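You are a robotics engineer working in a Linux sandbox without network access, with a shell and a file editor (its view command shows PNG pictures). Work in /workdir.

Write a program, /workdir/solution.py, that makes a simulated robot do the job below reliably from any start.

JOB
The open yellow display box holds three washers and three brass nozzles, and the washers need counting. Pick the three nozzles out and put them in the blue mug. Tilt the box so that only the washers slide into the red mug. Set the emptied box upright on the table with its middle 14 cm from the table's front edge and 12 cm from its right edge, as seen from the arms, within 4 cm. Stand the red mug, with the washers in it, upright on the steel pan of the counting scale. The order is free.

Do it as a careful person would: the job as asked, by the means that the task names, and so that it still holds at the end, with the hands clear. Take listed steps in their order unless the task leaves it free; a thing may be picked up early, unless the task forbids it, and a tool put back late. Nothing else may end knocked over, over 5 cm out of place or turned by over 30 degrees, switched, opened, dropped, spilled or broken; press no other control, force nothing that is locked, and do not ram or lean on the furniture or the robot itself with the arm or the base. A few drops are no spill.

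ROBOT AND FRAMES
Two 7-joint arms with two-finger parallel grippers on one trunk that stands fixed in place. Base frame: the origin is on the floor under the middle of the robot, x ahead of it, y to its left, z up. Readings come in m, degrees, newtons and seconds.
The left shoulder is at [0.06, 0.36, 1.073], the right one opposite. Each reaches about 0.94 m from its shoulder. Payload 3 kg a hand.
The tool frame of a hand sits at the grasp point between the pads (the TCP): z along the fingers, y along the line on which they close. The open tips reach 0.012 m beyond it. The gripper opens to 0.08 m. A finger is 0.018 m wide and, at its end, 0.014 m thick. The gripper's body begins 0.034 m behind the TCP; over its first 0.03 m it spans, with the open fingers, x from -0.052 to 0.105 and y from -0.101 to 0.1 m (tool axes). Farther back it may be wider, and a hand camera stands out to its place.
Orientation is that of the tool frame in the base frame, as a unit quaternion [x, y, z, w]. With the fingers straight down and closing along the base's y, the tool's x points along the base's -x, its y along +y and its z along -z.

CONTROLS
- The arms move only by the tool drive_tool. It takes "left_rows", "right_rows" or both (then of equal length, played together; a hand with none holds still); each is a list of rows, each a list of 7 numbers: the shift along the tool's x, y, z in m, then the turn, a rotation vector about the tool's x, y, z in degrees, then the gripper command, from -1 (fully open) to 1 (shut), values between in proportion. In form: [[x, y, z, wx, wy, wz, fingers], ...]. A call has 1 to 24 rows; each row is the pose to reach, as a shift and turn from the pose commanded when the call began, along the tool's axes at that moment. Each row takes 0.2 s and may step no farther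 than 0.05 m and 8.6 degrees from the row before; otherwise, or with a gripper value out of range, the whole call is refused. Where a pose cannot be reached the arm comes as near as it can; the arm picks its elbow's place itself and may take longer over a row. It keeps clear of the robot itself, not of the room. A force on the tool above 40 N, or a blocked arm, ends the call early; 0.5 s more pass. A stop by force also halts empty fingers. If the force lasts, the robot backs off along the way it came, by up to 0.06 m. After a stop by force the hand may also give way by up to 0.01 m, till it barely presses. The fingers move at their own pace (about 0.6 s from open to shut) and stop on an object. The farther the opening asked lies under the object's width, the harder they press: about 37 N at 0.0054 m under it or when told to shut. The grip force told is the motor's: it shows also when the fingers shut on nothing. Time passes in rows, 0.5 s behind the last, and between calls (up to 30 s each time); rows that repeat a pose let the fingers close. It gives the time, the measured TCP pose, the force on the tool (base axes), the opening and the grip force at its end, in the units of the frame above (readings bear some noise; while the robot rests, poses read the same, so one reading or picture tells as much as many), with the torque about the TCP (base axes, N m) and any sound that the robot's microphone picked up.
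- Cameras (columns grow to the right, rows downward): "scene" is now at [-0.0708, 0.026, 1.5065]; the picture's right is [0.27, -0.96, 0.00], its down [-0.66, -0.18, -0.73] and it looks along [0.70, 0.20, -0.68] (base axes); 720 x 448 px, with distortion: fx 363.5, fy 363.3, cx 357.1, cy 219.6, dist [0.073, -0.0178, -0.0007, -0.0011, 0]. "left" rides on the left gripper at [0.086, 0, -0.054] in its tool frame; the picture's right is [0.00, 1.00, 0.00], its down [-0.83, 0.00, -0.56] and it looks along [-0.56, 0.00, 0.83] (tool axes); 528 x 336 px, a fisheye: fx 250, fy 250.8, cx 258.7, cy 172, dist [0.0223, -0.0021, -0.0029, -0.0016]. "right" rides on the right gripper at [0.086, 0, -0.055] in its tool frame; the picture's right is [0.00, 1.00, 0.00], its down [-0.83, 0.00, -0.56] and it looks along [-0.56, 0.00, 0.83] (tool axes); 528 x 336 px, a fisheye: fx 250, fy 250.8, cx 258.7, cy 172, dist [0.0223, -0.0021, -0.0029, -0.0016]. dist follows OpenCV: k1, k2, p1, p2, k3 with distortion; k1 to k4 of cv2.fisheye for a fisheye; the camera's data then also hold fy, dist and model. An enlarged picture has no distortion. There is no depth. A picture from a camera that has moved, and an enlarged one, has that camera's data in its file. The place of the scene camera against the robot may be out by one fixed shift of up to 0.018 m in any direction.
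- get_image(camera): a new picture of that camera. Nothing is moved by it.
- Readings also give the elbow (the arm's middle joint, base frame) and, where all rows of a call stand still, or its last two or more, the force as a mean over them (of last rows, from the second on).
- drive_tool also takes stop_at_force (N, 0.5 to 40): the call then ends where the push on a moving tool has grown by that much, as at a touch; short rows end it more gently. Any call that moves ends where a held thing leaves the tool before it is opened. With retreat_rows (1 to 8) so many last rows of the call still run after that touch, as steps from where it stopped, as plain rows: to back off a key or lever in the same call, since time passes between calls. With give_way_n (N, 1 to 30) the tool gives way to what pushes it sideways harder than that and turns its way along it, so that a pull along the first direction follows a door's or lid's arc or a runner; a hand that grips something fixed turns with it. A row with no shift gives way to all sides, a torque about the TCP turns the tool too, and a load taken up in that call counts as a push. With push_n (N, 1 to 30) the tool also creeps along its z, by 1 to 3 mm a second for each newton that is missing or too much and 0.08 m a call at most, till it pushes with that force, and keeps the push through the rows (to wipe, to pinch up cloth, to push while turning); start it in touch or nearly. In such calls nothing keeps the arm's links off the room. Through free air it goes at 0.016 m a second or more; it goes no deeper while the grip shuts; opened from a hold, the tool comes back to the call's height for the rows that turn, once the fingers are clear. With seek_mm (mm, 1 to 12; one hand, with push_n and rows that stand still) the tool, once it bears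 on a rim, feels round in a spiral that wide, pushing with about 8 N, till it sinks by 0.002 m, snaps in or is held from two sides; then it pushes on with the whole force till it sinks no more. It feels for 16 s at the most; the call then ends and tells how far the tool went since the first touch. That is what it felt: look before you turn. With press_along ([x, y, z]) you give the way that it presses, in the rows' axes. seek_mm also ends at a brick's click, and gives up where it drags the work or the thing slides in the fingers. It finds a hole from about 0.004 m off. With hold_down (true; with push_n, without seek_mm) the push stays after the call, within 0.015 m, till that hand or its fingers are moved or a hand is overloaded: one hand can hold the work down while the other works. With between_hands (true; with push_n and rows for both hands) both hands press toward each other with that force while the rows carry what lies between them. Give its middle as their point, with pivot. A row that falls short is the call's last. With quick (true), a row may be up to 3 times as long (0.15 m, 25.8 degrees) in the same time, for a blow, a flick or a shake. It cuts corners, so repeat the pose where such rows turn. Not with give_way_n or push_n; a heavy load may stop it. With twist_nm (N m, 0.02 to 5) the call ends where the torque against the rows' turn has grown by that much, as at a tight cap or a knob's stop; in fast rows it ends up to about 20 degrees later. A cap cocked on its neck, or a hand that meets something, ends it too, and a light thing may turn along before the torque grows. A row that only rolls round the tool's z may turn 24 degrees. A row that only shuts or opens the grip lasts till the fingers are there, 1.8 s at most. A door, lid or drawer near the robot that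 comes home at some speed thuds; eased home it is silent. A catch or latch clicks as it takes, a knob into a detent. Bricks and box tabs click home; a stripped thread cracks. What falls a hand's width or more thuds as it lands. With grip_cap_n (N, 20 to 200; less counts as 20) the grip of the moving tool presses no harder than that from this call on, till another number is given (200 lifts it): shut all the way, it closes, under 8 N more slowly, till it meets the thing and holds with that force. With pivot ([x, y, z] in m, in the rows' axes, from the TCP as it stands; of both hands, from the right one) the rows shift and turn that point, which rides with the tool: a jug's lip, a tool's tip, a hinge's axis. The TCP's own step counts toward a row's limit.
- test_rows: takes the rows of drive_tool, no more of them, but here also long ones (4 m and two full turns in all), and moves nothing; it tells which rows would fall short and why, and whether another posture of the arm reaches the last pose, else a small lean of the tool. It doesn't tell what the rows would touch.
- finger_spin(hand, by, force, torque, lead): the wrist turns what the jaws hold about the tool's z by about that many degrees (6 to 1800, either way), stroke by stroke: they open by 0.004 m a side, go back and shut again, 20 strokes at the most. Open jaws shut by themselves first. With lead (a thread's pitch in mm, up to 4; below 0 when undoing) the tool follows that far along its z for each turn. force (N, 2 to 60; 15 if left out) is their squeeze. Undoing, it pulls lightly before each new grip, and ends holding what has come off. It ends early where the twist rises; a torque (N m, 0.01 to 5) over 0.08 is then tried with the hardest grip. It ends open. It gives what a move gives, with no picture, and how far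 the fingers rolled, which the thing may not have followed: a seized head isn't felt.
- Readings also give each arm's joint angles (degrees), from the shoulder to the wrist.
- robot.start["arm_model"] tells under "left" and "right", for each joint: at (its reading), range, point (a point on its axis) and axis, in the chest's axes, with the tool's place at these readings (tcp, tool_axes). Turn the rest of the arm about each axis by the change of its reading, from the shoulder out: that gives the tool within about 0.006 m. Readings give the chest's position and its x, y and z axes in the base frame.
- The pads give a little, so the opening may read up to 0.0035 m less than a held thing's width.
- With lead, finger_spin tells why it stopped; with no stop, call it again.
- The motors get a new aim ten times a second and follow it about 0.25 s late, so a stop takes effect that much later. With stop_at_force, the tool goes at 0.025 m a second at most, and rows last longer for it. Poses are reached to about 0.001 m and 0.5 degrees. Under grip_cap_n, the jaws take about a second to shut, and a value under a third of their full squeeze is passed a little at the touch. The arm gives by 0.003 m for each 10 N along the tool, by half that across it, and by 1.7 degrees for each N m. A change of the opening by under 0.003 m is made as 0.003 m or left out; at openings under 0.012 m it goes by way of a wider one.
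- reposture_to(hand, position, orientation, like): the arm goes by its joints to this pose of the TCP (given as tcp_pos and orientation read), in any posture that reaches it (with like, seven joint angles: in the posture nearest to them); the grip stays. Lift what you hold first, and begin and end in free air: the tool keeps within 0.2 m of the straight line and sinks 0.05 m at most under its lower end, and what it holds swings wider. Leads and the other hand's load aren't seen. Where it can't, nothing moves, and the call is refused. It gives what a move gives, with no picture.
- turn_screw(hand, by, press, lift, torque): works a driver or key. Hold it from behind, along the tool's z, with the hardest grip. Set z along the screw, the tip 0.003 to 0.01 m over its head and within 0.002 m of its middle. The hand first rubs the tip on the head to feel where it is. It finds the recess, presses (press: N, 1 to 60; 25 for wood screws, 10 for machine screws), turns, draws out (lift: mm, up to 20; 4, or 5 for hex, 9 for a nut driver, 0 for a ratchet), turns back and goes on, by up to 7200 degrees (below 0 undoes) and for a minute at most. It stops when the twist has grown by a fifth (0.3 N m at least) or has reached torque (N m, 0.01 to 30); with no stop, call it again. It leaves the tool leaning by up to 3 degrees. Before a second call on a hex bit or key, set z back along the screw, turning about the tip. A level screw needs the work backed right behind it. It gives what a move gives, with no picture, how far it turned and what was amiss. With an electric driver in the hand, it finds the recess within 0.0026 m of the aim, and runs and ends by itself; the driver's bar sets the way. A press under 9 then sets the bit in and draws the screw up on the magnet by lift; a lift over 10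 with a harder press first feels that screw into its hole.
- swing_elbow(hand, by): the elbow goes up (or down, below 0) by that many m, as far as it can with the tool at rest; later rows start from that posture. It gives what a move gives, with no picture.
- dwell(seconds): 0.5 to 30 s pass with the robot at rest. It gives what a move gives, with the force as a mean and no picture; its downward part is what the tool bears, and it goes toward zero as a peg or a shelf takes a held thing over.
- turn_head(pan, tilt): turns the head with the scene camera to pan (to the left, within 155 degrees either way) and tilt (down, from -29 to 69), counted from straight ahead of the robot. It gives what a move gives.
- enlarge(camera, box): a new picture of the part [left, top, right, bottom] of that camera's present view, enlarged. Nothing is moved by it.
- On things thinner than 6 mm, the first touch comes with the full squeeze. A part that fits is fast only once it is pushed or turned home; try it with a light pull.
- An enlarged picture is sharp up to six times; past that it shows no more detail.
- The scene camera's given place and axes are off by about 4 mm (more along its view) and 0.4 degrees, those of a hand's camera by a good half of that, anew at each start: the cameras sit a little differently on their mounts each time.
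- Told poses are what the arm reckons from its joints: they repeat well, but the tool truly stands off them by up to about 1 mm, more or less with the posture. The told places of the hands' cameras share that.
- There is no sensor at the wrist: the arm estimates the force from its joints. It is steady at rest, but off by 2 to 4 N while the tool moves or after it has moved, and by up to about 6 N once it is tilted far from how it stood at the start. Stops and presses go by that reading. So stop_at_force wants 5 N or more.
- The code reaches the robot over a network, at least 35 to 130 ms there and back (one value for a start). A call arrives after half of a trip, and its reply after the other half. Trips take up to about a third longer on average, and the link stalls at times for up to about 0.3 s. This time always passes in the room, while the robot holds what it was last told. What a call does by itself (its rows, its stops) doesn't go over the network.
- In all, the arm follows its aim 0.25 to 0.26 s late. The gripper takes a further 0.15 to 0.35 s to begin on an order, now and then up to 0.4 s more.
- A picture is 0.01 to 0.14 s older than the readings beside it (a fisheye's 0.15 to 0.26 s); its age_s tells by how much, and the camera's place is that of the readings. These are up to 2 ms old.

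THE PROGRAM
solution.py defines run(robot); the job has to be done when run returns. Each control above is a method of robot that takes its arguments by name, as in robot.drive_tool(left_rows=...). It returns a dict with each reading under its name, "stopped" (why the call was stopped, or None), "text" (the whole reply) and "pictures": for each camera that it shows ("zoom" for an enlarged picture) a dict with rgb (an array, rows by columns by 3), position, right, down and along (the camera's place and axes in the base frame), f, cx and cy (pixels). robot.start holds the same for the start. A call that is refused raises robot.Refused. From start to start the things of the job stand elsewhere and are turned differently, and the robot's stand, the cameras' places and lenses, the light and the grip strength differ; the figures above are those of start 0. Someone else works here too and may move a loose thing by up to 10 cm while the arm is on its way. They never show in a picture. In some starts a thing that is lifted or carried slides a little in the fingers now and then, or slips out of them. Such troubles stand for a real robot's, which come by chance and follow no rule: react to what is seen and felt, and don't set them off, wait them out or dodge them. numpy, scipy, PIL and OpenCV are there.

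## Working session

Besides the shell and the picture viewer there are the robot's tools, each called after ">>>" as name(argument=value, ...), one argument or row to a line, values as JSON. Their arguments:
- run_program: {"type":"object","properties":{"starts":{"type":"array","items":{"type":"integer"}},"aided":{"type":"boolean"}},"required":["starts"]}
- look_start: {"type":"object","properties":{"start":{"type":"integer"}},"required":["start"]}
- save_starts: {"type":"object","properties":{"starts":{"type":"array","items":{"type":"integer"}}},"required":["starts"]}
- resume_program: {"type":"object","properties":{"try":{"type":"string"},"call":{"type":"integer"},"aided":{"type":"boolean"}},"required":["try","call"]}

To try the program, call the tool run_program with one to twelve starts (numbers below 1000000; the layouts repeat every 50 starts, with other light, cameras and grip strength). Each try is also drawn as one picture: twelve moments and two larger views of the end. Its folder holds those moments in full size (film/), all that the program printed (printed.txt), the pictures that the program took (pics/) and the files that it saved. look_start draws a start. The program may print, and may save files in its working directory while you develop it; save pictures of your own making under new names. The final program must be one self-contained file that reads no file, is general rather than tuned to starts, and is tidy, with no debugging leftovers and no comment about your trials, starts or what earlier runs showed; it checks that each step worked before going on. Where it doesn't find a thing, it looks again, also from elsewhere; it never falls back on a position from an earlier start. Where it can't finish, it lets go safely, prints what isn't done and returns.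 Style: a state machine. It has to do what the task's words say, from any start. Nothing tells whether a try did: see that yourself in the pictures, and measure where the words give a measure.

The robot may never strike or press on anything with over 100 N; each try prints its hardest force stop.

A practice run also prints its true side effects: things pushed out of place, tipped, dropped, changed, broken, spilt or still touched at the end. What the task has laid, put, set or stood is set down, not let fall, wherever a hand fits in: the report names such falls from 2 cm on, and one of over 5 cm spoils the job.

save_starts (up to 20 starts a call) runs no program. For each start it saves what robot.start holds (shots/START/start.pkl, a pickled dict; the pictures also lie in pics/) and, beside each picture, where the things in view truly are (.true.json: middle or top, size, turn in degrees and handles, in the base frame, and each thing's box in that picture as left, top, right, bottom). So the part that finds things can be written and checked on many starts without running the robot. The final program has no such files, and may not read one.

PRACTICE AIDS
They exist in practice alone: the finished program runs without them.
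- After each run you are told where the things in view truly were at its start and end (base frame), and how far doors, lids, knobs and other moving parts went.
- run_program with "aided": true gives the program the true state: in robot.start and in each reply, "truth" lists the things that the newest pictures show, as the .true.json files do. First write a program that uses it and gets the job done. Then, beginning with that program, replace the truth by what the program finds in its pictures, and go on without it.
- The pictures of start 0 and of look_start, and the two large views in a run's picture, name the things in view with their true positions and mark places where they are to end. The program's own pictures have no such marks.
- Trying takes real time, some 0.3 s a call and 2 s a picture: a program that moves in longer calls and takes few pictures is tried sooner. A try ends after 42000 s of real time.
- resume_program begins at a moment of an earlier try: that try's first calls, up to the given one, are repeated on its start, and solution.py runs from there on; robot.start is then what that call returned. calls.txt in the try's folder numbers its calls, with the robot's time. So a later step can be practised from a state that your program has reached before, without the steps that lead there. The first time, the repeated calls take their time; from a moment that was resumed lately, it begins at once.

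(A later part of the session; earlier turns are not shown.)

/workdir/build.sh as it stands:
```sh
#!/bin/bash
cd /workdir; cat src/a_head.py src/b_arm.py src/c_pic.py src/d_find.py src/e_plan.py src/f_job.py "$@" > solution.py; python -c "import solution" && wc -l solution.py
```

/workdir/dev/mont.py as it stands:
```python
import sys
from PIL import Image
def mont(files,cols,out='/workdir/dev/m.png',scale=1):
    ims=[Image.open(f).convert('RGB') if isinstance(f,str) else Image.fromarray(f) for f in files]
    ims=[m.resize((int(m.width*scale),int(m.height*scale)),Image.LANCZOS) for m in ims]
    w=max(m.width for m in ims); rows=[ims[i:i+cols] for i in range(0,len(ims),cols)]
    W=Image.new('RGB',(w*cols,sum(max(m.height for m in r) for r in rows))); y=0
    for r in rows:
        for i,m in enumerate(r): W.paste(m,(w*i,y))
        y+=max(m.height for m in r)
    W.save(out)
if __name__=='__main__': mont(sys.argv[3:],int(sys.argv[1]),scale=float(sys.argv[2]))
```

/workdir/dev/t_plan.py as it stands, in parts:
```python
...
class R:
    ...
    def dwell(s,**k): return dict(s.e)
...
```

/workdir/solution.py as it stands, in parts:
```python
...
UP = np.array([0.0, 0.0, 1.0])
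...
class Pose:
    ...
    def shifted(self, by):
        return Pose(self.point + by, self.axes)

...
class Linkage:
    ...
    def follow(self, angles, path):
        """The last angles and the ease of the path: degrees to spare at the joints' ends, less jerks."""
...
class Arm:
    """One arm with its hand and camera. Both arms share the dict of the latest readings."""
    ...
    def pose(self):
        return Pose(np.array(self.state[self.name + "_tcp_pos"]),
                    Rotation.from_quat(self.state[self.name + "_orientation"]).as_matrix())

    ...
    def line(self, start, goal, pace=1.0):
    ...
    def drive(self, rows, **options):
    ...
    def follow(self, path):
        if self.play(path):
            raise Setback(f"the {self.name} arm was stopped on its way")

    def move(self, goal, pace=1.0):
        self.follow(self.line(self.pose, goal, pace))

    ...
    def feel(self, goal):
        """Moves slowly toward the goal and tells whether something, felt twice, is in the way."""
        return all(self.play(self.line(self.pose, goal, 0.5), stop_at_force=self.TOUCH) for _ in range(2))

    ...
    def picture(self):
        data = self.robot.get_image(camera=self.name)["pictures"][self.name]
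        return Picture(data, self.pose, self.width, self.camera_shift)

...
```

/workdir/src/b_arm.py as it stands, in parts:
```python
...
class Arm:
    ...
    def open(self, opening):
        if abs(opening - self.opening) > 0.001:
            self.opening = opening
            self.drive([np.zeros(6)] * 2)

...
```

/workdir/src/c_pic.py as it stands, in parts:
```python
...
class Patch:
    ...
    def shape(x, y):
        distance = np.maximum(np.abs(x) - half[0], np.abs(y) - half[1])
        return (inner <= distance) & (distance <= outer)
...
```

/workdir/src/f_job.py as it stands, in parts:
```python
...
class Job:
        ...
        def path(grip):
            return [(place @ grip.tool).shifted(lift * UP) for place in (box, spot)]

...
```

View /workdir/dev/m.png

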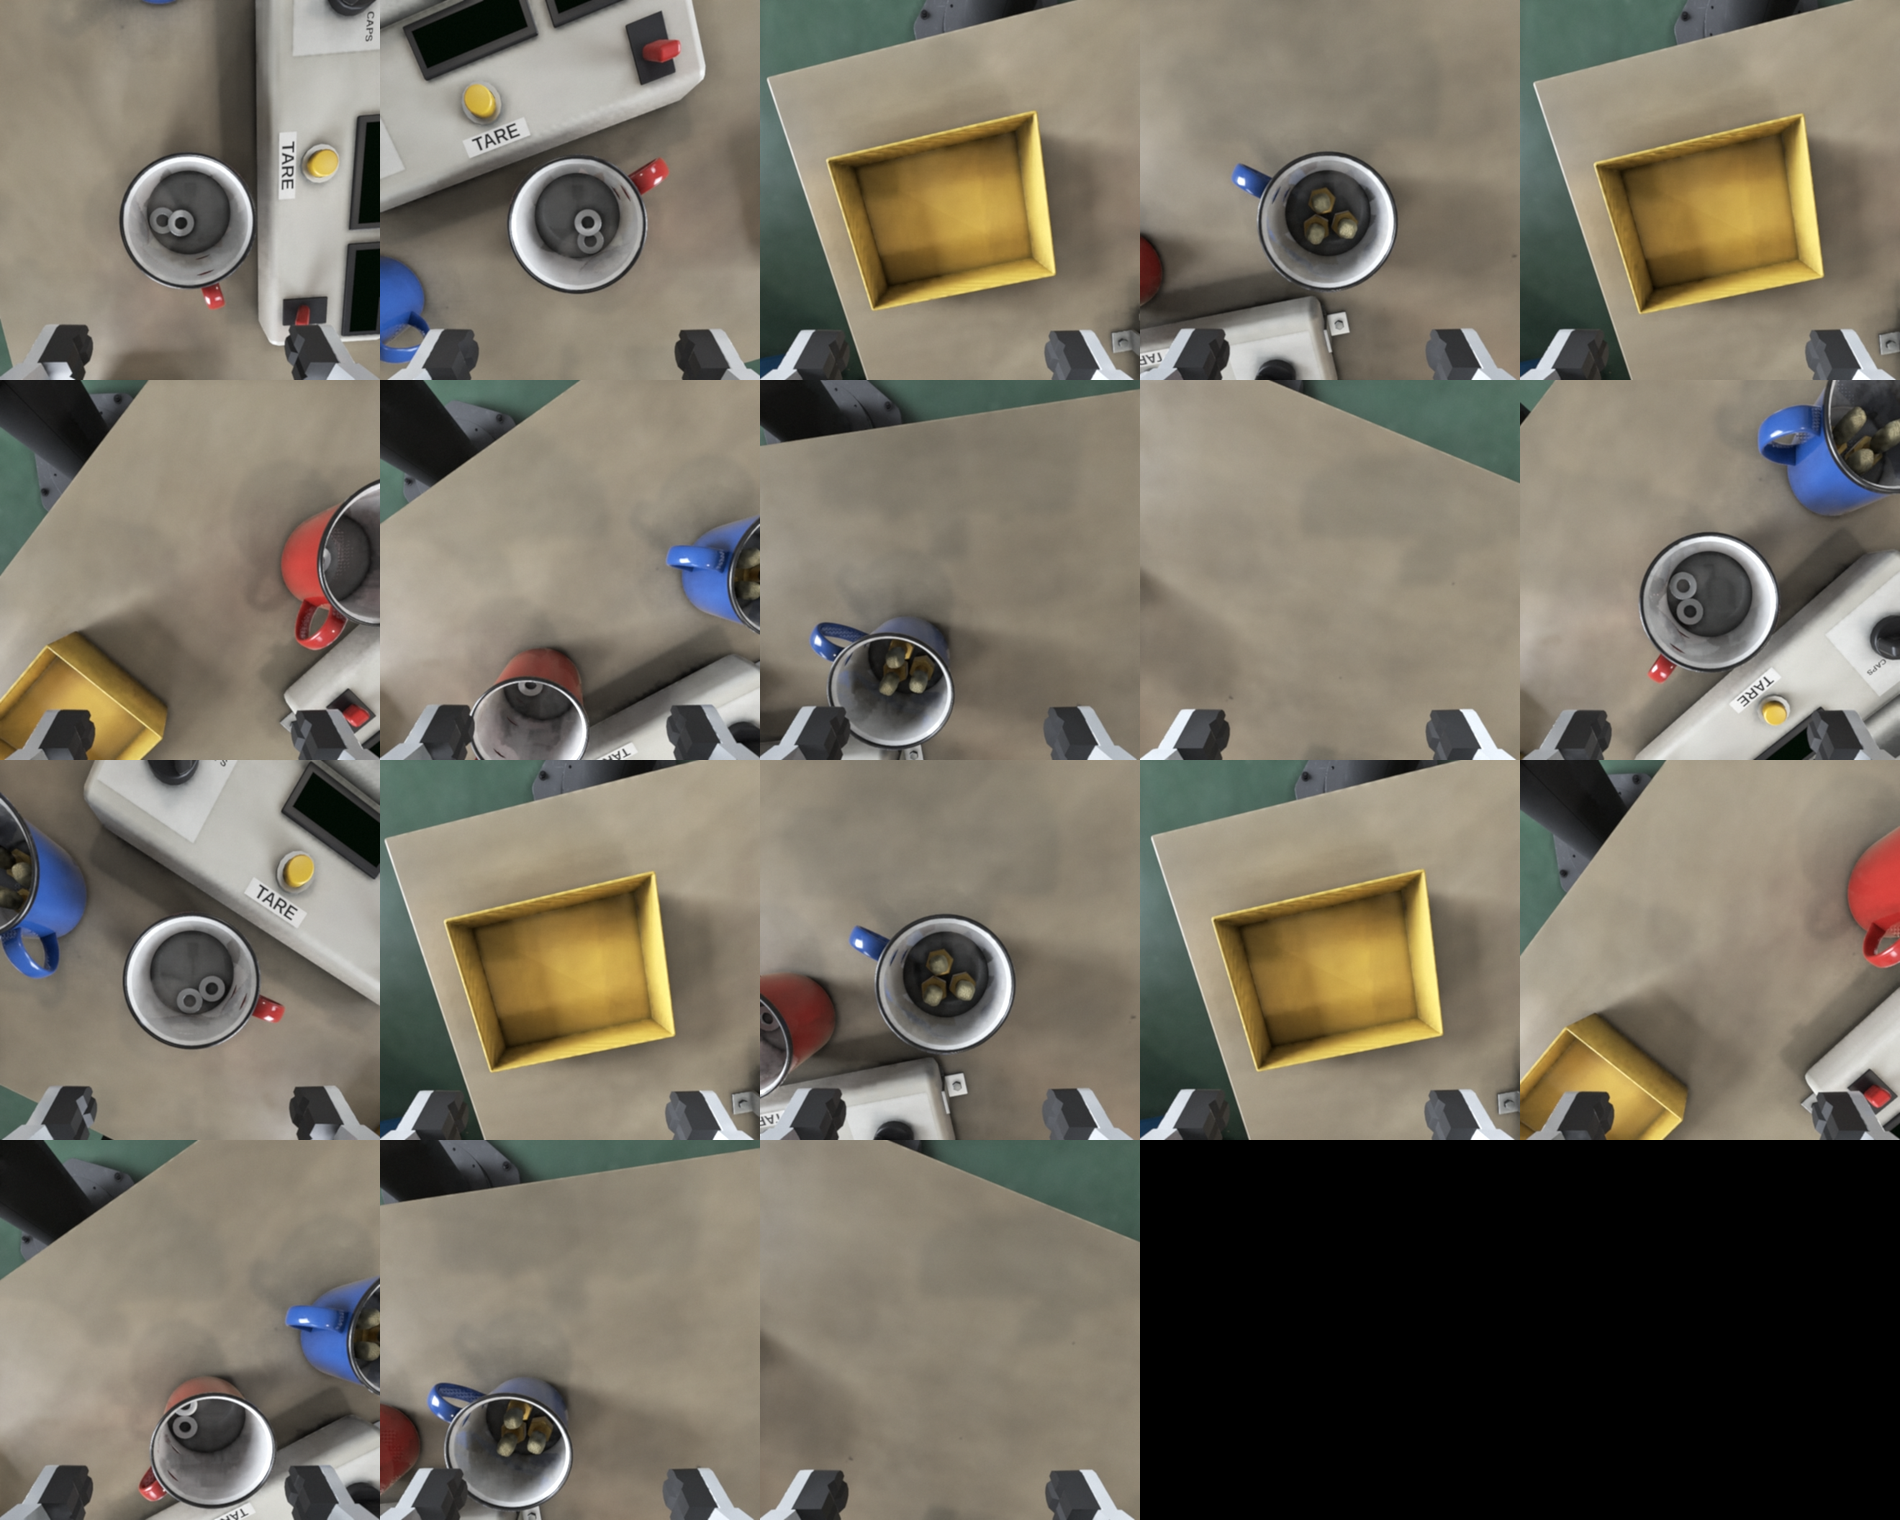

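```bash
cd /workdir && cat dev/aid_log.py dev/aid_state.py dev/aid_resume.py; cat src/e_plan.py
```

```text
# development wrapper: logs every call with the truth
import pickle as _pickle
TRUTH = globals().get('TRUTH', {})
class _Proxy:
    def __init__(s, robot):
        s._r = robot; s.start = robot.start; s.Refused = robot.Refused; s.log = []; s.state = None
        TRUTH['start'] = robot.start.get('truth'); s._note('start', {}, robot.start)
    def _note(s, name, kw, r):
        if 'truth' in r:
            TRUTH['now'] = r['truth']
            for t in r['truth']: TRUTH[t['name']] = t
        import inspect
        who = [f.function for f in inspect.stack(0)[2:9]]
        s.log.append(dict(call=name, kw=kw, who=who, **{k: v for k, v in r.items() if k not in ('pictures', 'arm_model')},
                          pics={c: {k: v for k, v in p.items() if k != 'rgb'} for c, p in r.get('pictures', {}).items()}))
        if name != 'start':
            m = [l[:130] for l in r['text'].split('\n') if name not in ('get_image', 'enlarge') and not l.startswith(('left_', 'right_', 'chest', 'head', 'clock')) and 'allow' not in l and 'as much as was asked' not in l]
            if m: print('   note', len(s.log) - 1, r.get('clock'), m)
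    def __getattr__(s, name):
        def call(**kw):
            r = getattr(s._r, name)(**kw); s._note(name, kw, r); return r
        return call
_run = run
def run(robot):
    p = _Proxy(robot)
    try: _run(p)
    finally: _pickle.dump(p.log, open('log.pkl', 'wb'))


# development wrapper: traces the states and keeps what the job believed
def _trace():
    import functools, time
    for name in ("survey inspect_box recover fetch_box put_box_on_mark pick_nozzle carry_nozzle lower_nozzle count_nozzles seek_nozzle "
                 "bring_box_to_mug empty_box set_box_down check_washers seek_washers carry_mug return_washers drag_nozzle").split():
        if not hasattr(Job, name): continue
        def wrap(f):
            @functools.wraps(f)
            def g(self):
                n = len(self.robot.log)
                try: return f(self)
                finally:
                    extra = {"inspect_box": lambda: f"{len(self.nozzles)}", "count_nozzles": lambda: f"{self.delivered},{self.brass:.2f}"}.get(f.__name__, str)()
                    _STATES.append(f"{n}:{f.__name__}{extra and '=' + extra}")
                    self.robot.log[-1]['belief'] = dict(state=f.__name__, seen={k: (v.point, getattr(v, 'handle', None) if isinstance(v, Mug) else v.yaw) for k, v in self.scene.seen.items()},
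                        nozzles=[(z.foot, z.lying) for z in self.nozzles], shifts=(self.left.camera_shift.copy(), self.right.camera_shift.copy()))
                    open('states.txt', 'w').write(' '.join(_STATES) + '\n')
            return g
        setattr(Job, name, wrap(getattr(Job, name)))
_STATES = []
_trace()


# development: for resumed tries, adds what robot.start lacks and sets the job's counters
_run2 = run
def run(robot):
    import pickle
    base = pickle.load(open(f'/workdir/shots/{_RESUME["start"]}/start.pkl', 'rb'))
    for k in ('arm_model', 'chest position', 'chest axes'): robot.start.setdefault(k, base[k])
    init = Job.__init__
    def patched(self, r):
        init(self, r); self.__dict__.update(_RESUME.get("job", {})); self.left.drops = [np.array(d) for d in _RESUME.get("drops", [])]
    Job.__init__ = patched
    _run2(robot)
# ---------------------------------------------------------------- what has been seen

MUGS = ("red mug", "blue mug")


class Scene:
    """The last sighting of each thing, by name."""
    FINDERS = {"table's corner": find_corner, "pan": find_pan, "box": find_box,
               "red mug": partial(find_mug, "red"), "blue mug": partial(find_mug, "blue")}

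    def __init__(self):
        self.seen = {}

    def __getitem__(self, name):
        return self.seen[name]

    def missing(self):
        return [name for name in self.FINDERS if name not in self.seen]

    def add_missing(self, picture):
        """Takes in those of the missing things that the picture shows steeply enough to place them."""
        for name in self.missing():
            thing = self.FINDERS[name](picture)
            if thing is None and name == "red mug" and "pan" in self.seen:
                thing = self.FINDERS[name](picture, Mug(self["pan"].point))
            if thing and level_distance(thing.point, picture.position) < 0.93 * (picture.position - thing.point)[2]:
                self.seen[name] = thing

    def update(self, name, picture, least=0.0):
        """Tells how far the thing shows from its last sighting, and notes it if that is over the least.

        Tells None if it does not show, or seems to have gone where a mug stands.
        """
        thing = self.FINDERS[name](picture, self[name])
        if thing is None:
            return None
        moved = level_distance(thing.point, self[name].point)
        if moved > 0.03 and any(level_distance(thing.point, self[mug].point) < 0.06 for mug in MUGS if mug != name):
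            return None
        if moved >= least:
            self.seen[name] = thing
        return moved

    def lose(self, name):
        del self.seen[name]
        raise Setback(f"the {name} does not show where it was")

    def solids(self, but=None):
        parts = {"scale": [scale_solid(self["pan"])], "box": box_solids(self["box"]),
                 "red mug": self["red mug"].solids(), "blue mug": self["blue mug"].solids()}
        return [solid for name, part in parts.items() if name != but for solid in part]

    def mark(self):
        return self["table's corner"].place([*BOX_MARK, 0])

    def box_on_mark(self):
        return "box" in self.seen and "table's corner" in self.seen and level_distance(self["box"].point, self.mark()) < 0.025

    def mug_on_pan(self):
        return ("red mug" in self.seen and "pan" in self.seen
                and (np.abs(self["pan"].inverse().place(self["red mug"].point)) < [*(PAN_HALF - MUG_RADIUS), 0.01]).all())

    def box_spot(self, room, arm, reach):
        """A place for the box near its mark that has that room around it and is within the arm's reach."""
        corner, solids = self["table's corner"], self.solids(but="box")
        yaw = wrapped(corner.yaw, self["box"].yaw, 90)

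        def merit(spot):
            return (min(clearance(spot.place(BOX_POINTS), solids), room) - 0.1 * level_distance(spot.point, self.mark())
                    - 3 * max(level_distance(spot.point, arm.shoulder) - reach, 0))
        places = corner.place(grid(np.arange(0.11, 0.32, 0.01), np.arange(0.11, 0.32, 0.01), (0,)))
        return max((upright(place, yaw) for place in places), key=merit)


# ---------------------------------------------------------------- grips and paths

LEANS = (0, 20, -20, 35, -35)


def nozzle_grips(nozzle):
    """Tool poses that pinch the nozzle's tip, each after its cost for leaning and for being off the best spot."""
    yaws, above = (range(0, 360, 15), 0.006) if nozzle.lying is None else ((nozzle.lying, nozzle.lying + 180), 0.008)
    for yaw, lean, ahead in product(yaws, LEANS, (0, 0.004, -0.004)):
        cost = 0.1 * abs(lean) + 600 * abs(ahead) + 0.01 * abs(wrapped(yaw + 90))
        tool = tool_pose(nozzle.tip + ahead * heading(yaw), yaw, lean)
        yield cost, tool.shifted(above * tool.axes[:, 2] / tool.axes[2, 2])


def nozzle_drags(nozzle, solids):
    """Poses of the shut hand on top of the nozzle, the roomiest first, and the stroke that leads into the open."""
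    steps = np.linspace(0.005, 0.035, 4)[:, None]
    way = max(heading(np.arange(0, 360, 15)), key=lambda way: distances(nozzle.hexagon + steps * way, solids).mean())
    tools = [tool_pose(nozzle.top + FINGERTIP * UP + 0.005 * way, yaw, lean)
             for lean, yaw in product(LEANS, range(0, 360, 15))]
    return sorted(tools, key=lambda tool: -min(clearance(tool.place(SHUT_HAND), solids), 0.008)), 0.03 * way


def nozzle_releases(mug, ahead, first):
    """Tool poses that hold a nozzle in the mug, off to one side after the other.

    Its hexagon is that far ahead of the tool, the way the camera looks. Only the slim ends of the
    fingers go below the rim, as the knuckles would wedge in the mug.
    """
    aside = np.clip(0.021 - abs(ahead), -0.006, 0.004)
    lean = 9 if abs(ahead) < 0.006 else 0
    for side, way in product(first + np.array([0, 120, 240, 60, 180, 300]), (1, -1)):
        if way * ahead > -0.006:
            tool = tool_pose(mug.rim + aside * heading(side), side + 90 - 90 * way, -lean * way)
            yield tool.shifted(0.017 * tool.axes[:, 2])


def washer_grips(place):
    """Tool poses that pinch a flat washer by its edge with the lowest end of the fingertips, the upright ones first."""
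    for lean, yaw in product(LEANS, range(0, 360, 15)):
        tool = tool_pose(place, yaw, lean)
        yield tool.shifted(tool.axes @ [0.007 * np.sign(tool.axes[2, 0].round(3)), 0, -FINGERTIP - 0.0005])


def bowed(path, danger):
    """The level path, bowed sideways as far as it pays to have less danger under it."""
    across = heading(bearing(path[-1].point - path[0].point) + 90)
    t = eased(len(path))[:, None]
    shifts = [3 * t * (1 - t) * (early * (1 - t) + late * t) * across
              for early, late in product(np.linspace(-0.3, 0.3, 21), repeat=2)]
    ground = np.array([at_height(pose.point, TABLE_Z) for pose in path])
    best = min(shifts, key=lambda shift: danger(ground + shift).mean() + 0.1 * np.abs(shift).max())
    return [pose.shifted(shift) for pose, shift in zip(path, best)]


@dataclass
class WallGrip:
    """The tool in the box's frame, and the signs of the corner that lies opposite."""
    tool: Pose
    corner: np.ndarray


def wall_grips(places, lean):
    """Pinches on the box's walls; the places are shares of the way from a wall's middle to its end."""
    half = np.r_[BOX_HALF, 0]
    for wall, side, place in product((0, 90, 180, 270), (-90, 90), places):
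        out, along = heading(wall).round(), heading(wall + side).round()
        point = out * (half - BOX_WALL / 2) + place * along * (half - 0.03) + (BOX_HEIGHT - 0.011) * UP
        yield WallGrip(tool_pose(point, wall - side, lean), -(out + along))


def rim_grips(mug):
    """Pinches on the mug's rim away from its handle, in a frame at its foot."""
    for at, side in product(range(0, 360, 15), (-90, 90)):
        if abs(wrapped(at - mug.handle)) >= 45:
            yield tool_pose((MUG_INNER + 0.002) * heading(at) + (MUG_HEIGHT - 0.012) * UP, at + side)


class Pour:
    """Tool poses that tilt the box over the corner opposite the grip, with that corner's lip over the mug."""
    READY, BRINK, EMPTY = 50, 80, 122

    def __init__(self, grip, mug, toward):
        self.grip = grip
        self.lip = grip.corner * np.r_[BOX_HALF, 0] + BOX_HEIGHT * UP
        self.hinge = heading(bearing(grip.corner) + 90)
        self.yaw = toward - bearing(grip.corner)
        self.spot = mug.rim - 0.02 * heading(toward)

    def tool_at(self, tilt, spot, yaw):
        axes = rotation(UP, yaw) @ rotation(self.hinge, tilt)
        cosine = np.cos(np.radians(tilt))
        height = self.spot[2] + 0.011 + cosine * (BOX_HEIGHT + 0.008 if cosine > 0 else 0.014)
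        return Pose(at_height(spot, height) - axes @ self.lip, axes) @ self.grip.tool

    def approach(self, box):
        """From level above a place of the box to the first tilt at the mug."""
        start = box.place(self.lip)
        turn = wrapped(self.yaw - box.yaw)
        steps = max(level_distance(start, self.spot) / 0.02, np.hypot(turn, self.READY) / 4)
        return [self.tool_at(self.READY * t, start + t * (self.spot - start), box.yaw + t * turn)
                for t in np.r_[0, eased(int(1.5 * steps) + 1)]]

    def tilting(self, first, last, step):
        return [self.tool_at(tilt, self.spot, self.yaw)
                for tilt in np.linspace(first, last, int(abs(last - first) / step) + 1)]
```

```bash
cd /workdir && python - <<'E'
import pickle,glob,re
for f in sorted(glob.glob('runs/*/log.pkl')):
    try: L=pickle.load(open(f,'rb'))
    except Exception as e: print(f,e); continue
    out=[]
    for i,e in enumerate(L):
        if isinstance(e,dict) and e.get('heard'):
            who=[w for w in e.get('who',[]) if w not in('drive','play','follow','g','run','move','go')]
            if 'empty_box' in who: continue
            out.append(f"{i}:{who[-1] if who else ''}:{e['heard']}")
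    print(f.split('/')[1], len(L), '; '.join(out))
E
```

```text
007_start0 146 
008_start1 146 
008_start2 2 
008_start3 147 107:pour:thud; 108:pour:thud
008_start4 146 110:pour:thud, thud
008_start5 155 89:move_nozzle:thud; 115:pour:thud; 116:pour:thud
008_start6 2 
008_start7 145 109:pour:thud
008_start8 147 107:pour:thud; 108:pour:thud
009_start10 149 109:pour:thud
009_start11 144 56:move_nozzle:thud; 103:pour:thud, thud
009_start12 149 111:pour:thud
009_start13 154 113:pour:thud
009_start14 151 
009_start2 148 108:pour:thud
009_start6 152 111:pour:thud, thud
009_start9 150 
010_start15 97 37:<module>:thud; 51:<module>:thud; 65:<module>:thud
010_start16 101 38:<module>:thud; 52:<module>:thud; 86:spill:thud, thud
010_start17 68 39:<module>:thud; 51:move_nozzle:thud
010_start18 96 37:<module>:thud; 51:<module>:thud
010_start19 95 36:<module>:thud; 49:<module>:thud; 79:spill:thud
010_start20 104 37:<module>:thud; 52:<module>:thud; 88:spill:thud
011_start0 201 66:carry_nozzle:thud
011_start1 187 
012_start2 175 
012_start3 173 
012_start4 174 
012_start5 178 
012_start6 176 
012_start7 173 
013_start10 263 46:carry_nozzle:thud; 162:bring_box_to_mug:thud
013_start11 269 43:carry_nozzle:thud; 65:carry_nozzle:thud; 87:carry_nozzle:thud
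013_start8 264 
013_start9 222 
014_start11 213 154:set_box_down:thud
015_start21 177 
015_start22 175 
015_start23 175 
015_start24 206 67:carry_nozzle:thud
015_start25 188 
015_start26 371 
015_start27 174 
016_start22 174 
016_start25 174 
016_start26 187 
017_start28 204 67:carry_nozzle:thud
017_start29 173 
017_start30 172 134:set_box_down:thud
017_start31 172 
017_start32 175 
017_start33 174 
018_start29 80 
019_start29 82 
020_start32 170 
021_start30 272 84:carry_nozzle:thud; 172:lower_nozzle:thud; 209:set_box_down:thud
021_start34 181 
021_start35 182 116:bring_box_to_mug:thud
021_start36 199 
021_start37 186 
021_start38 182 
021_start39 195 
025_start35 47 
026_start32 104 
027_start32 112 
028_start32 290 
029_start32 171 
030_start50 202 
030_start53 610 43:carry_nozzle:thud; 182:lower_nozzle:thud
030_start57 202 
030_start61 498 
030_start64 309 66:carry_nozzle:thud; 119:carry_nozzle:thud; 175:bring_box_to_mug:thud
030_start68 219 
030_start72 177 
030_start85 175 
035_start51 159 
035_start55 193 
035_start59 237 
035_start62 173 
035_start66 175 
035_start70 205 
035_start76 172 
035_start80 217 
036_start52 222 85:carry_nozzle:thud
036_start54 173 
036_start56 172 
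036_start58 173 
036_start60 175 
036_start63 226 
036_start65 255 119:bring_box_to_mug:thud
036_start67 203 
```

```bash
cd /workdir && ls runs/036_start65/film; cat runs/036_start65/printed.txt | tail -20; python - <<'E'
from PIL import Image
import glob
fs=sorted(glob.glob('runs/036_start65/film/*'))
print([(f.split('/')[-1],Image.open(f).size) for f in fs if f.endswith('png') or f.endswith('jpg')])
E
```

```text
00_0s.png
01_25s.png
02_52s.png
03_81s.png
04_109s.png
05_143s.png
06_180s.png
07_228s.png
08_295s.png
09_372s.png
10_466s.png
11_569s.png
   note 119 287.6 ['heard: thud']
   note 127 309.2 ['heard: thud, thud']
   note 184 429.7 ['stopped in row 6 (left hand): the held thing left the tool; the commanded pose is now the measured one']
carry_mug: the left hand lost what it held
All steps are done. Only 2 of the washers can be told apart in the red mug, but none shows in the box or on the table.
[('00_0s.png', (640, 400)), ('01_25s.png', (640, 400)), ('02_52s.png', (640, 400)), ('03_81s.png', (640, 400)), ('04_109s.png', (640, 400)), ('05_143s.png', (640, 400)), ('06_180s.png', (640, 400)), ('07_228s.png', (640, 400)), ('08_295s.png', (640, 400)), ('09_372s.png', (640, 400)), ('10_466s.png', (640, 400)), ('11_569s.png', (640, 400))]
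```

```bash
cd /workdir && python - <<'E'
from PIL import Image
import sys; sys.path.insert(0,'dev')
from mont import mont
import numpy as np
r='runs/036_start65/'
a=[np.array(Image.open(r+'film/'+n).convert('RGB').crop((100,80,460,380)).resize((900,750),Image.LANCZOS)) for n in ('07_228s.png','08_295s.png')]
b=[np.array(Image.open(r+'pics/'+n).convert('RGB').resize((900,573),Image.LANCZOS)) for n in ('156_right.png','173_left.png')]
mont(a+b,2)
E
```

```text
(no output)
```

View /workdir/dev/m.png

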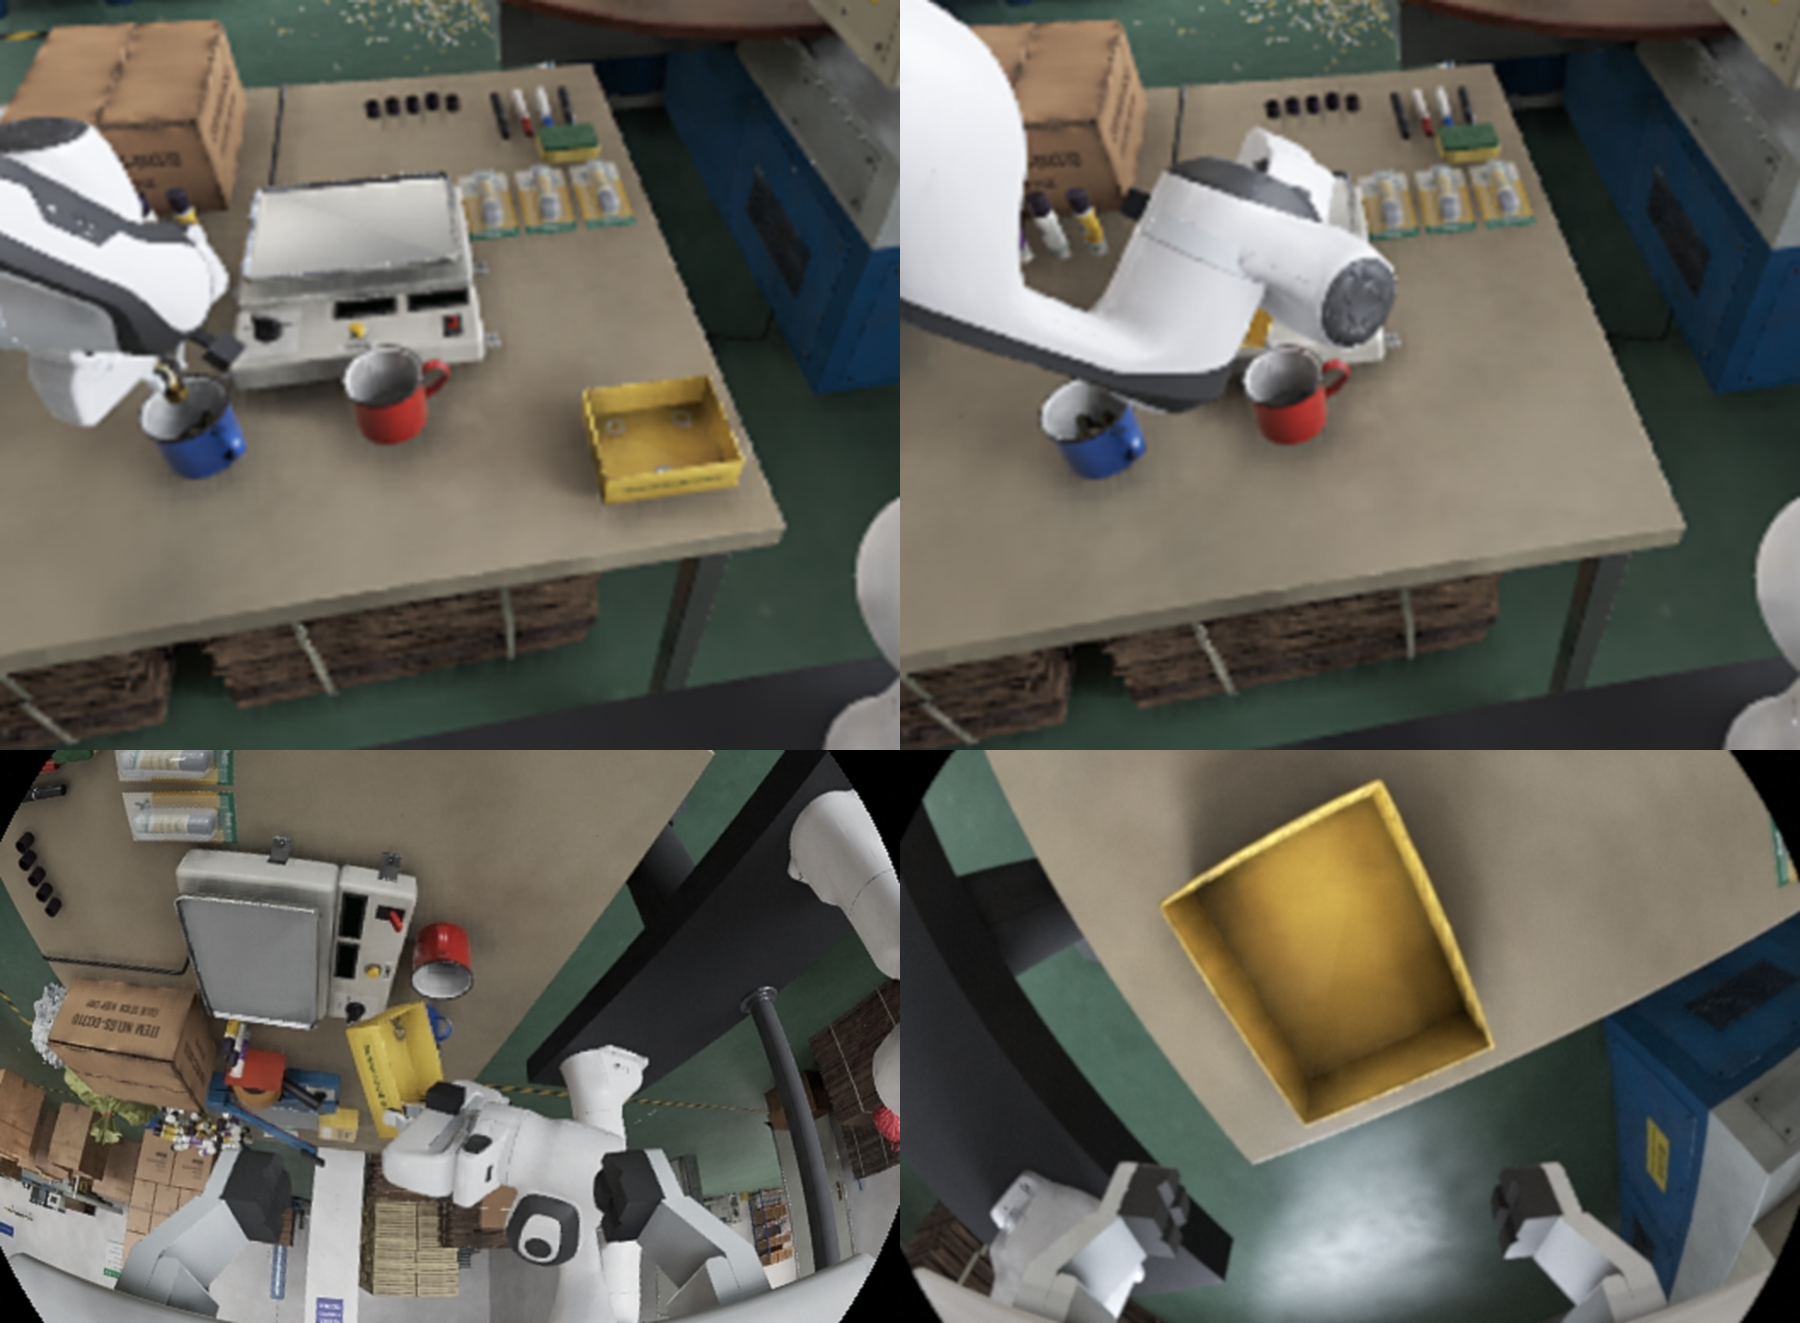

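```bash
cd /workdir && cp solution.py /tmp/solution_log_build.py && cat > /tmp/res.py <<'E'
_RESUME=dict(start=15,job=dict(delivered=3,brass=0.3))
E
cat > /tmp/exp.py <<'E'

def run(robot):
    readings = robot.dwell(seconds=0.5)
    arm = Arm(robot, "left", readings)
    arm.opening = 0.0
    home = arm.pose
    for k in range(14):
        arm.picture()
        up = home.shifted(0.1 * UP)
        side = up.shifted(np.array([0.02, 0.1, 0]))
        arm.follow(arm.line(arm.pose, up, 0.5) + arm.line(up, side, 0.5))
        h = robot.log[-1].get('heard')
        arm.picture()
        arm.follow(arm.line(arm.pose, up, 0.5) + arm.line(up, home.shifted(0.01 * UP), 0.5))
        h2 = robot.log[-1].get('heard')
        arm.feel(home.shifted(-0.01 * UP))
        print(k, h, h2, arm.width, (arm.pose.point - home.point).round(4))
        arm.open(0.02)
        arm.move(home)
        arm.opening = 0.0
        arm.drive([np.zeros(6)] * 6, grip_cap_n=40)
E
./build.sh /tmp/res.py /tmp/exp.py dev/aid_log.py dev/aid_resume.py; sed -n 116,120p runs/036_start65/calls.txt
```

```text
1633 solution.py
116 277.3 s drive_tool
117 279.9 s drive_tool
118 282.2 s drive_tool
119 287.6 s drive_tool
120 293.1 s drive_tool
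```

>>> resume_program(
  try="036_start65",
  call=118,
)

```text
start 65: the program ran to its end; ended at 489 s after 127 calls; force stops 0; side effects: display box is still touched; picture: runs/037_start65/film.png
truly, at the start (base frame, m): glue nozzle middle [0.675, -0.17, 0.766], turned 90.0 degrees; enamel mug middle [0.489, 0.254, 0.78], turned -130.0 degrees; glue nozzle middle [0.685, -0.21, 0.766], turned 90.0 degrees; glue nozzle middle [0.675, -0.25, 0.766], turned 90.0 degrees; display box middle [0.68, -0.21, 0.765], turned -90.0 degrees; enamel mug middle [0.512, 0.043, 0.78], turned -75.0 degrees; washer middle [0.715, -0.25, 0.745], turned 90.0 degrees; washer middle [0.645, -0.21, 0.745], turned 90.0 degrees; washer middle [0.715, -0.17, 0.745], turned 90.0 degrees; packing table middle [0.8, 0.47, 0.37], turned 90.0 degrees; scale pan top [0.775, 0.09, 0.82], turned -90.0 degrees; counting scale article dial middle [0.62, 0.195, 0.801], turned to 0.0 degrees (shut 0.0, open 120.0); counting scale tare button middle [0.604, 0.09, 0.796], slid to -0.0 (shut 0.0, open 0.004); counting scale pan middle [0.775, 0.09, 0.819], slid to 0.0015 (shut 0.0, open 0.016); counting scale power switch middle [0.59, -0.025, 0.804], turned to -0.0 degrees (shut 0.0, open 56.0); glue stick middle [0.85, 0.32, 0.792], turned -117.0 degrees
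truly, at the end (base frame, m): glue nozzle middle [0.508, 0.253, 0.766], turned 142.0 degrees; enamel mug middle [0.489, 0.253, 0.78], turned -130.0 degrees; glue nozzle middle [0.51, 0.278, 0.766], turned -118.0 degrees; display box middle [0.413, -0.244, 0.765], turned -91.0 degrees; enamel mug middle [0.512, 0.043, 0.78], turned -75.0 degrees; washer middle [0.379, -0.294, 0.745], turned -11.0 degrees; washer middle [0.375, -0.203, 0.745], turned 41.0 degrees; washer middle [0.453, -0.208, 0.745], turned 94.0 degrees; packing table middle [0.8, 0.47, 0.37], turned 90.0 degrees; scale pan top [0.775, 0.09, 0.82], turned -90.0 degrees; counting scale power switch middle [0.59, -0.025, 0.804], turned to -0.0 degrees (shut 0.0, open 56.0); counting scale tare button middle [0.604, 0.09, 0.796], slid to -0.0 (shut 0.0, open 0.004); blister pack middle [0.89, -0.19, 0.756], turned -92.0 degrees; counting scale pan middle [0.775, 0.09, 0.819], slid to 0.0015 (shut 0.0, open 0.016); counting scale article dial middle [0.62, 0.195, 0.801], turned to 0.0 degrees (shut 0.0, open 120.0); blister pack middle [0.89, -0.28, 0.756], turned -90.0 degrees
truly, parts that move: counting scale article dial turns from 0 (shut) to 120 (open) degrees: 0 at the start, 0 to 0 on the way, 0 at the end; counting scale tare button slides from 0 (shut) to 4 (open) mm: -0 at the start, -0 to -0 on the way, -0 at the end; counting scale pan slides from 0 (shut) to 16 (open) mm: 1.5 at the start, 1.5 to 1.5 on the way, 1.5 at the end; counting scale power switch turns from 0 (shut) to 56 (open) degrees: -0 at the start, -0 to -0 on the way, -0 at the end; bag sealer time dial turns from 0 (shut) to 140 (open) degrees: 0 at the start, 0 to 0 on the way, 0 at the end
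0 None None 0.0023 [-0.0004 -0.0008  0.0016]
1 None None 0.0023 [0.0008 0.0001 0.0017]
2 None None 0.0023 [ 0.      0.     -0.0004]
3 None None 0.0023 [ 0.0005 -0.0002 -0.0004]
4 None None 0.0023 [ 0.0003 -0.0006 -0.0003]
5 None None 0.0023 [ 0.0007 -0.0011 -0.0006]
6 None None 0.0023 [ 0.0002 -0.001  -0.0006]
7 None None 0.0023 [ 0.0009 -0.0003 -0.0007]
8 None None 0.0023 [ 0.0001 -0.0005  0.0003]
9 None None 0.0023 [ 0.0003 -0.0003 -0.0001]
10 None None 0.0023 [ 0.0008 -0.001  -0.0002]
11 None None 0.0023 [ 0.0003 -0.0005 -0.0003]
12 None None 0.0023 [ 0.0005  0.0003 -0.0005]
13 None None 0.0023 [-0.0003 -0.0001 -0.0005]
```

```bash
cd /workdir && ls runs/037_start65/pics/*_left.png | wc -l && python dev/mont.py 6 0.6 $(ls runs/037_start65/pics/*_left.png | tail -28)
```

```text
28
```

View /workdir/dev/m.png

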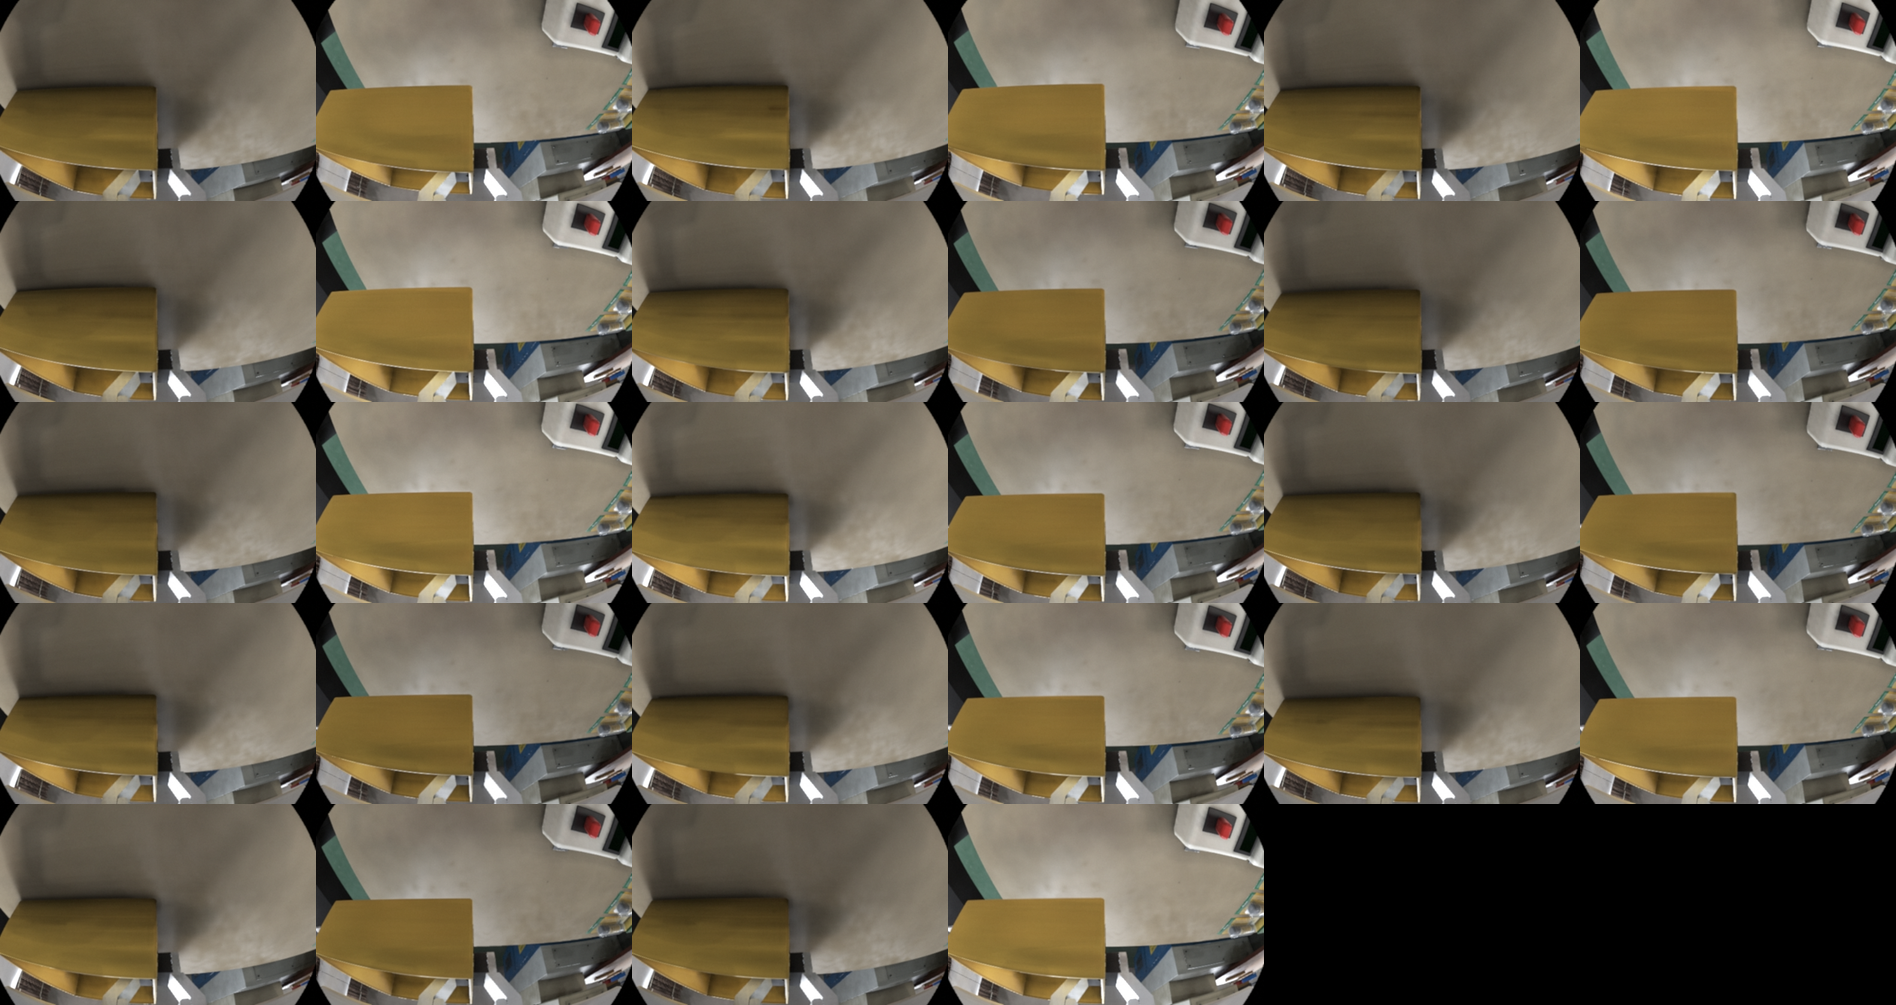

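```bash
cd /workdir && cat > dev/inhand.py <<'E'
import sys,glob,cv2,numpy as np
for f in sorted(glob.glob(sys.argv[1]+'/pics/*_left.png')):
    im=cv2.cvtColor(cv2.imread(f),cv2.COLOR_BGR2HSV)
    m=((im[...,0]>15)&(im[...,0]<35)&(im[...,1]>130)).astype(np.uint8)
    n,lab,st,_=cv2.connectedComponentsWithStats(m)
    if n<2: print(f,'none'); continue
    k=1+st[1:,4].argmax(); m=lab==k
    tops=[int(np.argmax(m[:,c])) for c in (60,150,240)]
    right=[int(m.shape[1]-np.argmax(m[r,::-1])) for r in (170,260)]
    print(f.split('/')[-1],tops,right)
E
python dev/inhand.py runs/037_start65 | head -12
cat > /tmp/exp.py <<'E'

def run(robot):
    import pickle
    L = pickle.load(open('/workdir/runs/036_start65/log.pkl', 'rb'))
    r = robot.drive_tool(**L[119]['kw']); print(r.get('heard'))
    robot.get_image(camera='left')
    r = robot.drive_tool(**L[120]['kw']); print(r.get('heard'))
    robot.get_image(camera='left')
E
./build.sh /tmp/res.py /tmp/exp.py dev/aid_log.py dev/aid_resume.py
```

```text
152_left.png [151, 146, 144] [261, 262]
154_left.png [150, 146, 144] [261, 262]
162_left.png [150, 145, 143] [261, 262]
164_left.png [148, 143, 141] [261, 262]
172_left.png [150, 145, 144] [261, 262]
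174_left.png [151, 147, 145] [261, 262]
182_left.png [151, 145, 144] [261, 262]
184_left.png [151, 147, 145] [261, 262]
191_left.png [153, 147, 147] [261, 262]
194_left.png [153, 149, 148] [261, 262]
201_left.png [154, 150, 149] [261, 262]
203_left.png [154, 151, 149] [261, 262]
1620 solution.py
```

>>> resume_program(
  try="036_start65",
  call=118,
)

```text
start 65: the program ran to its end; ended at 293 s after 4 calls; force stops 0; side effects: display box tipped; display box is still touched; picture: runs/038_start65/film.png
truly, at the start (base frame, m): glue nozzle middle [0.675, -0.17, 0.766], turned 90.0 degrees; enamel mug middle [0.489, 0.254, 0.78], turned -130.0 degrees; glue nozzle middle [0.685, -0.21, 0.766], turned 90.0 degrees; glue nozzle middle [0.675, -0.25, 0.766], turned 90.0 degrees; display box middle [0.68, -0.21, 0.765], turned -90.0 degrees; enamel mug middle [0.512, 0.043, 0.78], turned -75.0 degrees; washer middle [0.715, -0.25, 0.745], turned 90.0 degrees; washer middle [0.645, -0.21, 0.745], turned 90.0 degrees; washer middle [0.715, -0.17, 0.745], turned 90.0 degrees; packing table middle [0.8, 0.47, 0.37], turned 90.0 degrees; scale pan top [0.775, 0.09, 0.82], turned -90.0 degrees; counting scale article dial middle [0.62, 0.195, 0.801], turned to 0.0 degrees (shut 0.0, open 120.0); counting scale tare button middle [0.604, 0.09, 0.796], slid to -0.0 (shut 0.0, open 0.004); counting scale pan middle [0.775, 0.09, 0.819], slid to 0.0015 (shut 0.0, open 0.016); counting scale power switch middle [0.59, -0.025, 0.804], turned to -0.0 degrees (shut 0.0, open 56.0); glue stick middle [0.85, 0.32, 0.792], turned -117.0 degrees
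truly, at the end (base frame, m): glue nozzle middle [0.508, 0.253, 0.766], turned 142.0 degrees; enamel mug middle [0.489, 0.253, 0.78], turned -130.0 degrees; glue nozzle middle [0.486, 0.262, 0.766], turned 1.0 degrees; glue nozzle middle [0.51, 0.278, 0.766], turned -118.0 degrees; display box middle [0.546, 0.108, 0.934], turned -59.0 degrees; enamel mug middle [0.512, 0.043, 0.78], turned -75.0 degrees; washer middle [0.571, 0.092, 0.874], turned -86.0 degrees; washer middle [0.558, 0.103, 0.857], turned -58.0 degrees; washer middle [0.549, 0.118, 0.873], turned 135.0 degrees; packing table middle [0.8, 0.47, 0.37], turned 90.0 degrees; scale pan top [0.775, 0.09, 0.82], turned -90.0 degrees; counting scale tare button middle [0.604, 0.09, 0.796], slid to -0.0 (shut 0.0, open 0.004); counting scale article dial middle [0.62, 0.195, 0.801], turned to 0.0 degrees (shut 0.0, open 120.0); counting scale power switch middle [0.59, -0.025, 0.804], turned to -0.0 degrees (shut 0.0, open 56.0); counting scale pan middle [0.775, 0.09, 0.819], slid to 0.0015 (shut 0.0, open 0.016); glue stick middle [0.85, 0.32, 0.792], turned -117.0 degrees
truly, parts that move: counting scale article dial turns from 0 (shut) to 120 (open) degrees: 0 at the start, 0 to 0 on the way, 0 at the end; counting scale tare button slides from 0 (shut) to 4 (open) mm: -0 at the start, -0 to -0 on the way, -0 at the end; counting scale pan slides from 0 (shut) to 16 (open) mm: 1.5 at the start, 1.5 to 1.5 on the way, 1.5 at the end; counting scale power switch turns from 0 (shut) to 56 (open) degrees: -0 at the start, -0 to -0 on the way, -0 at the end
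None
None
```

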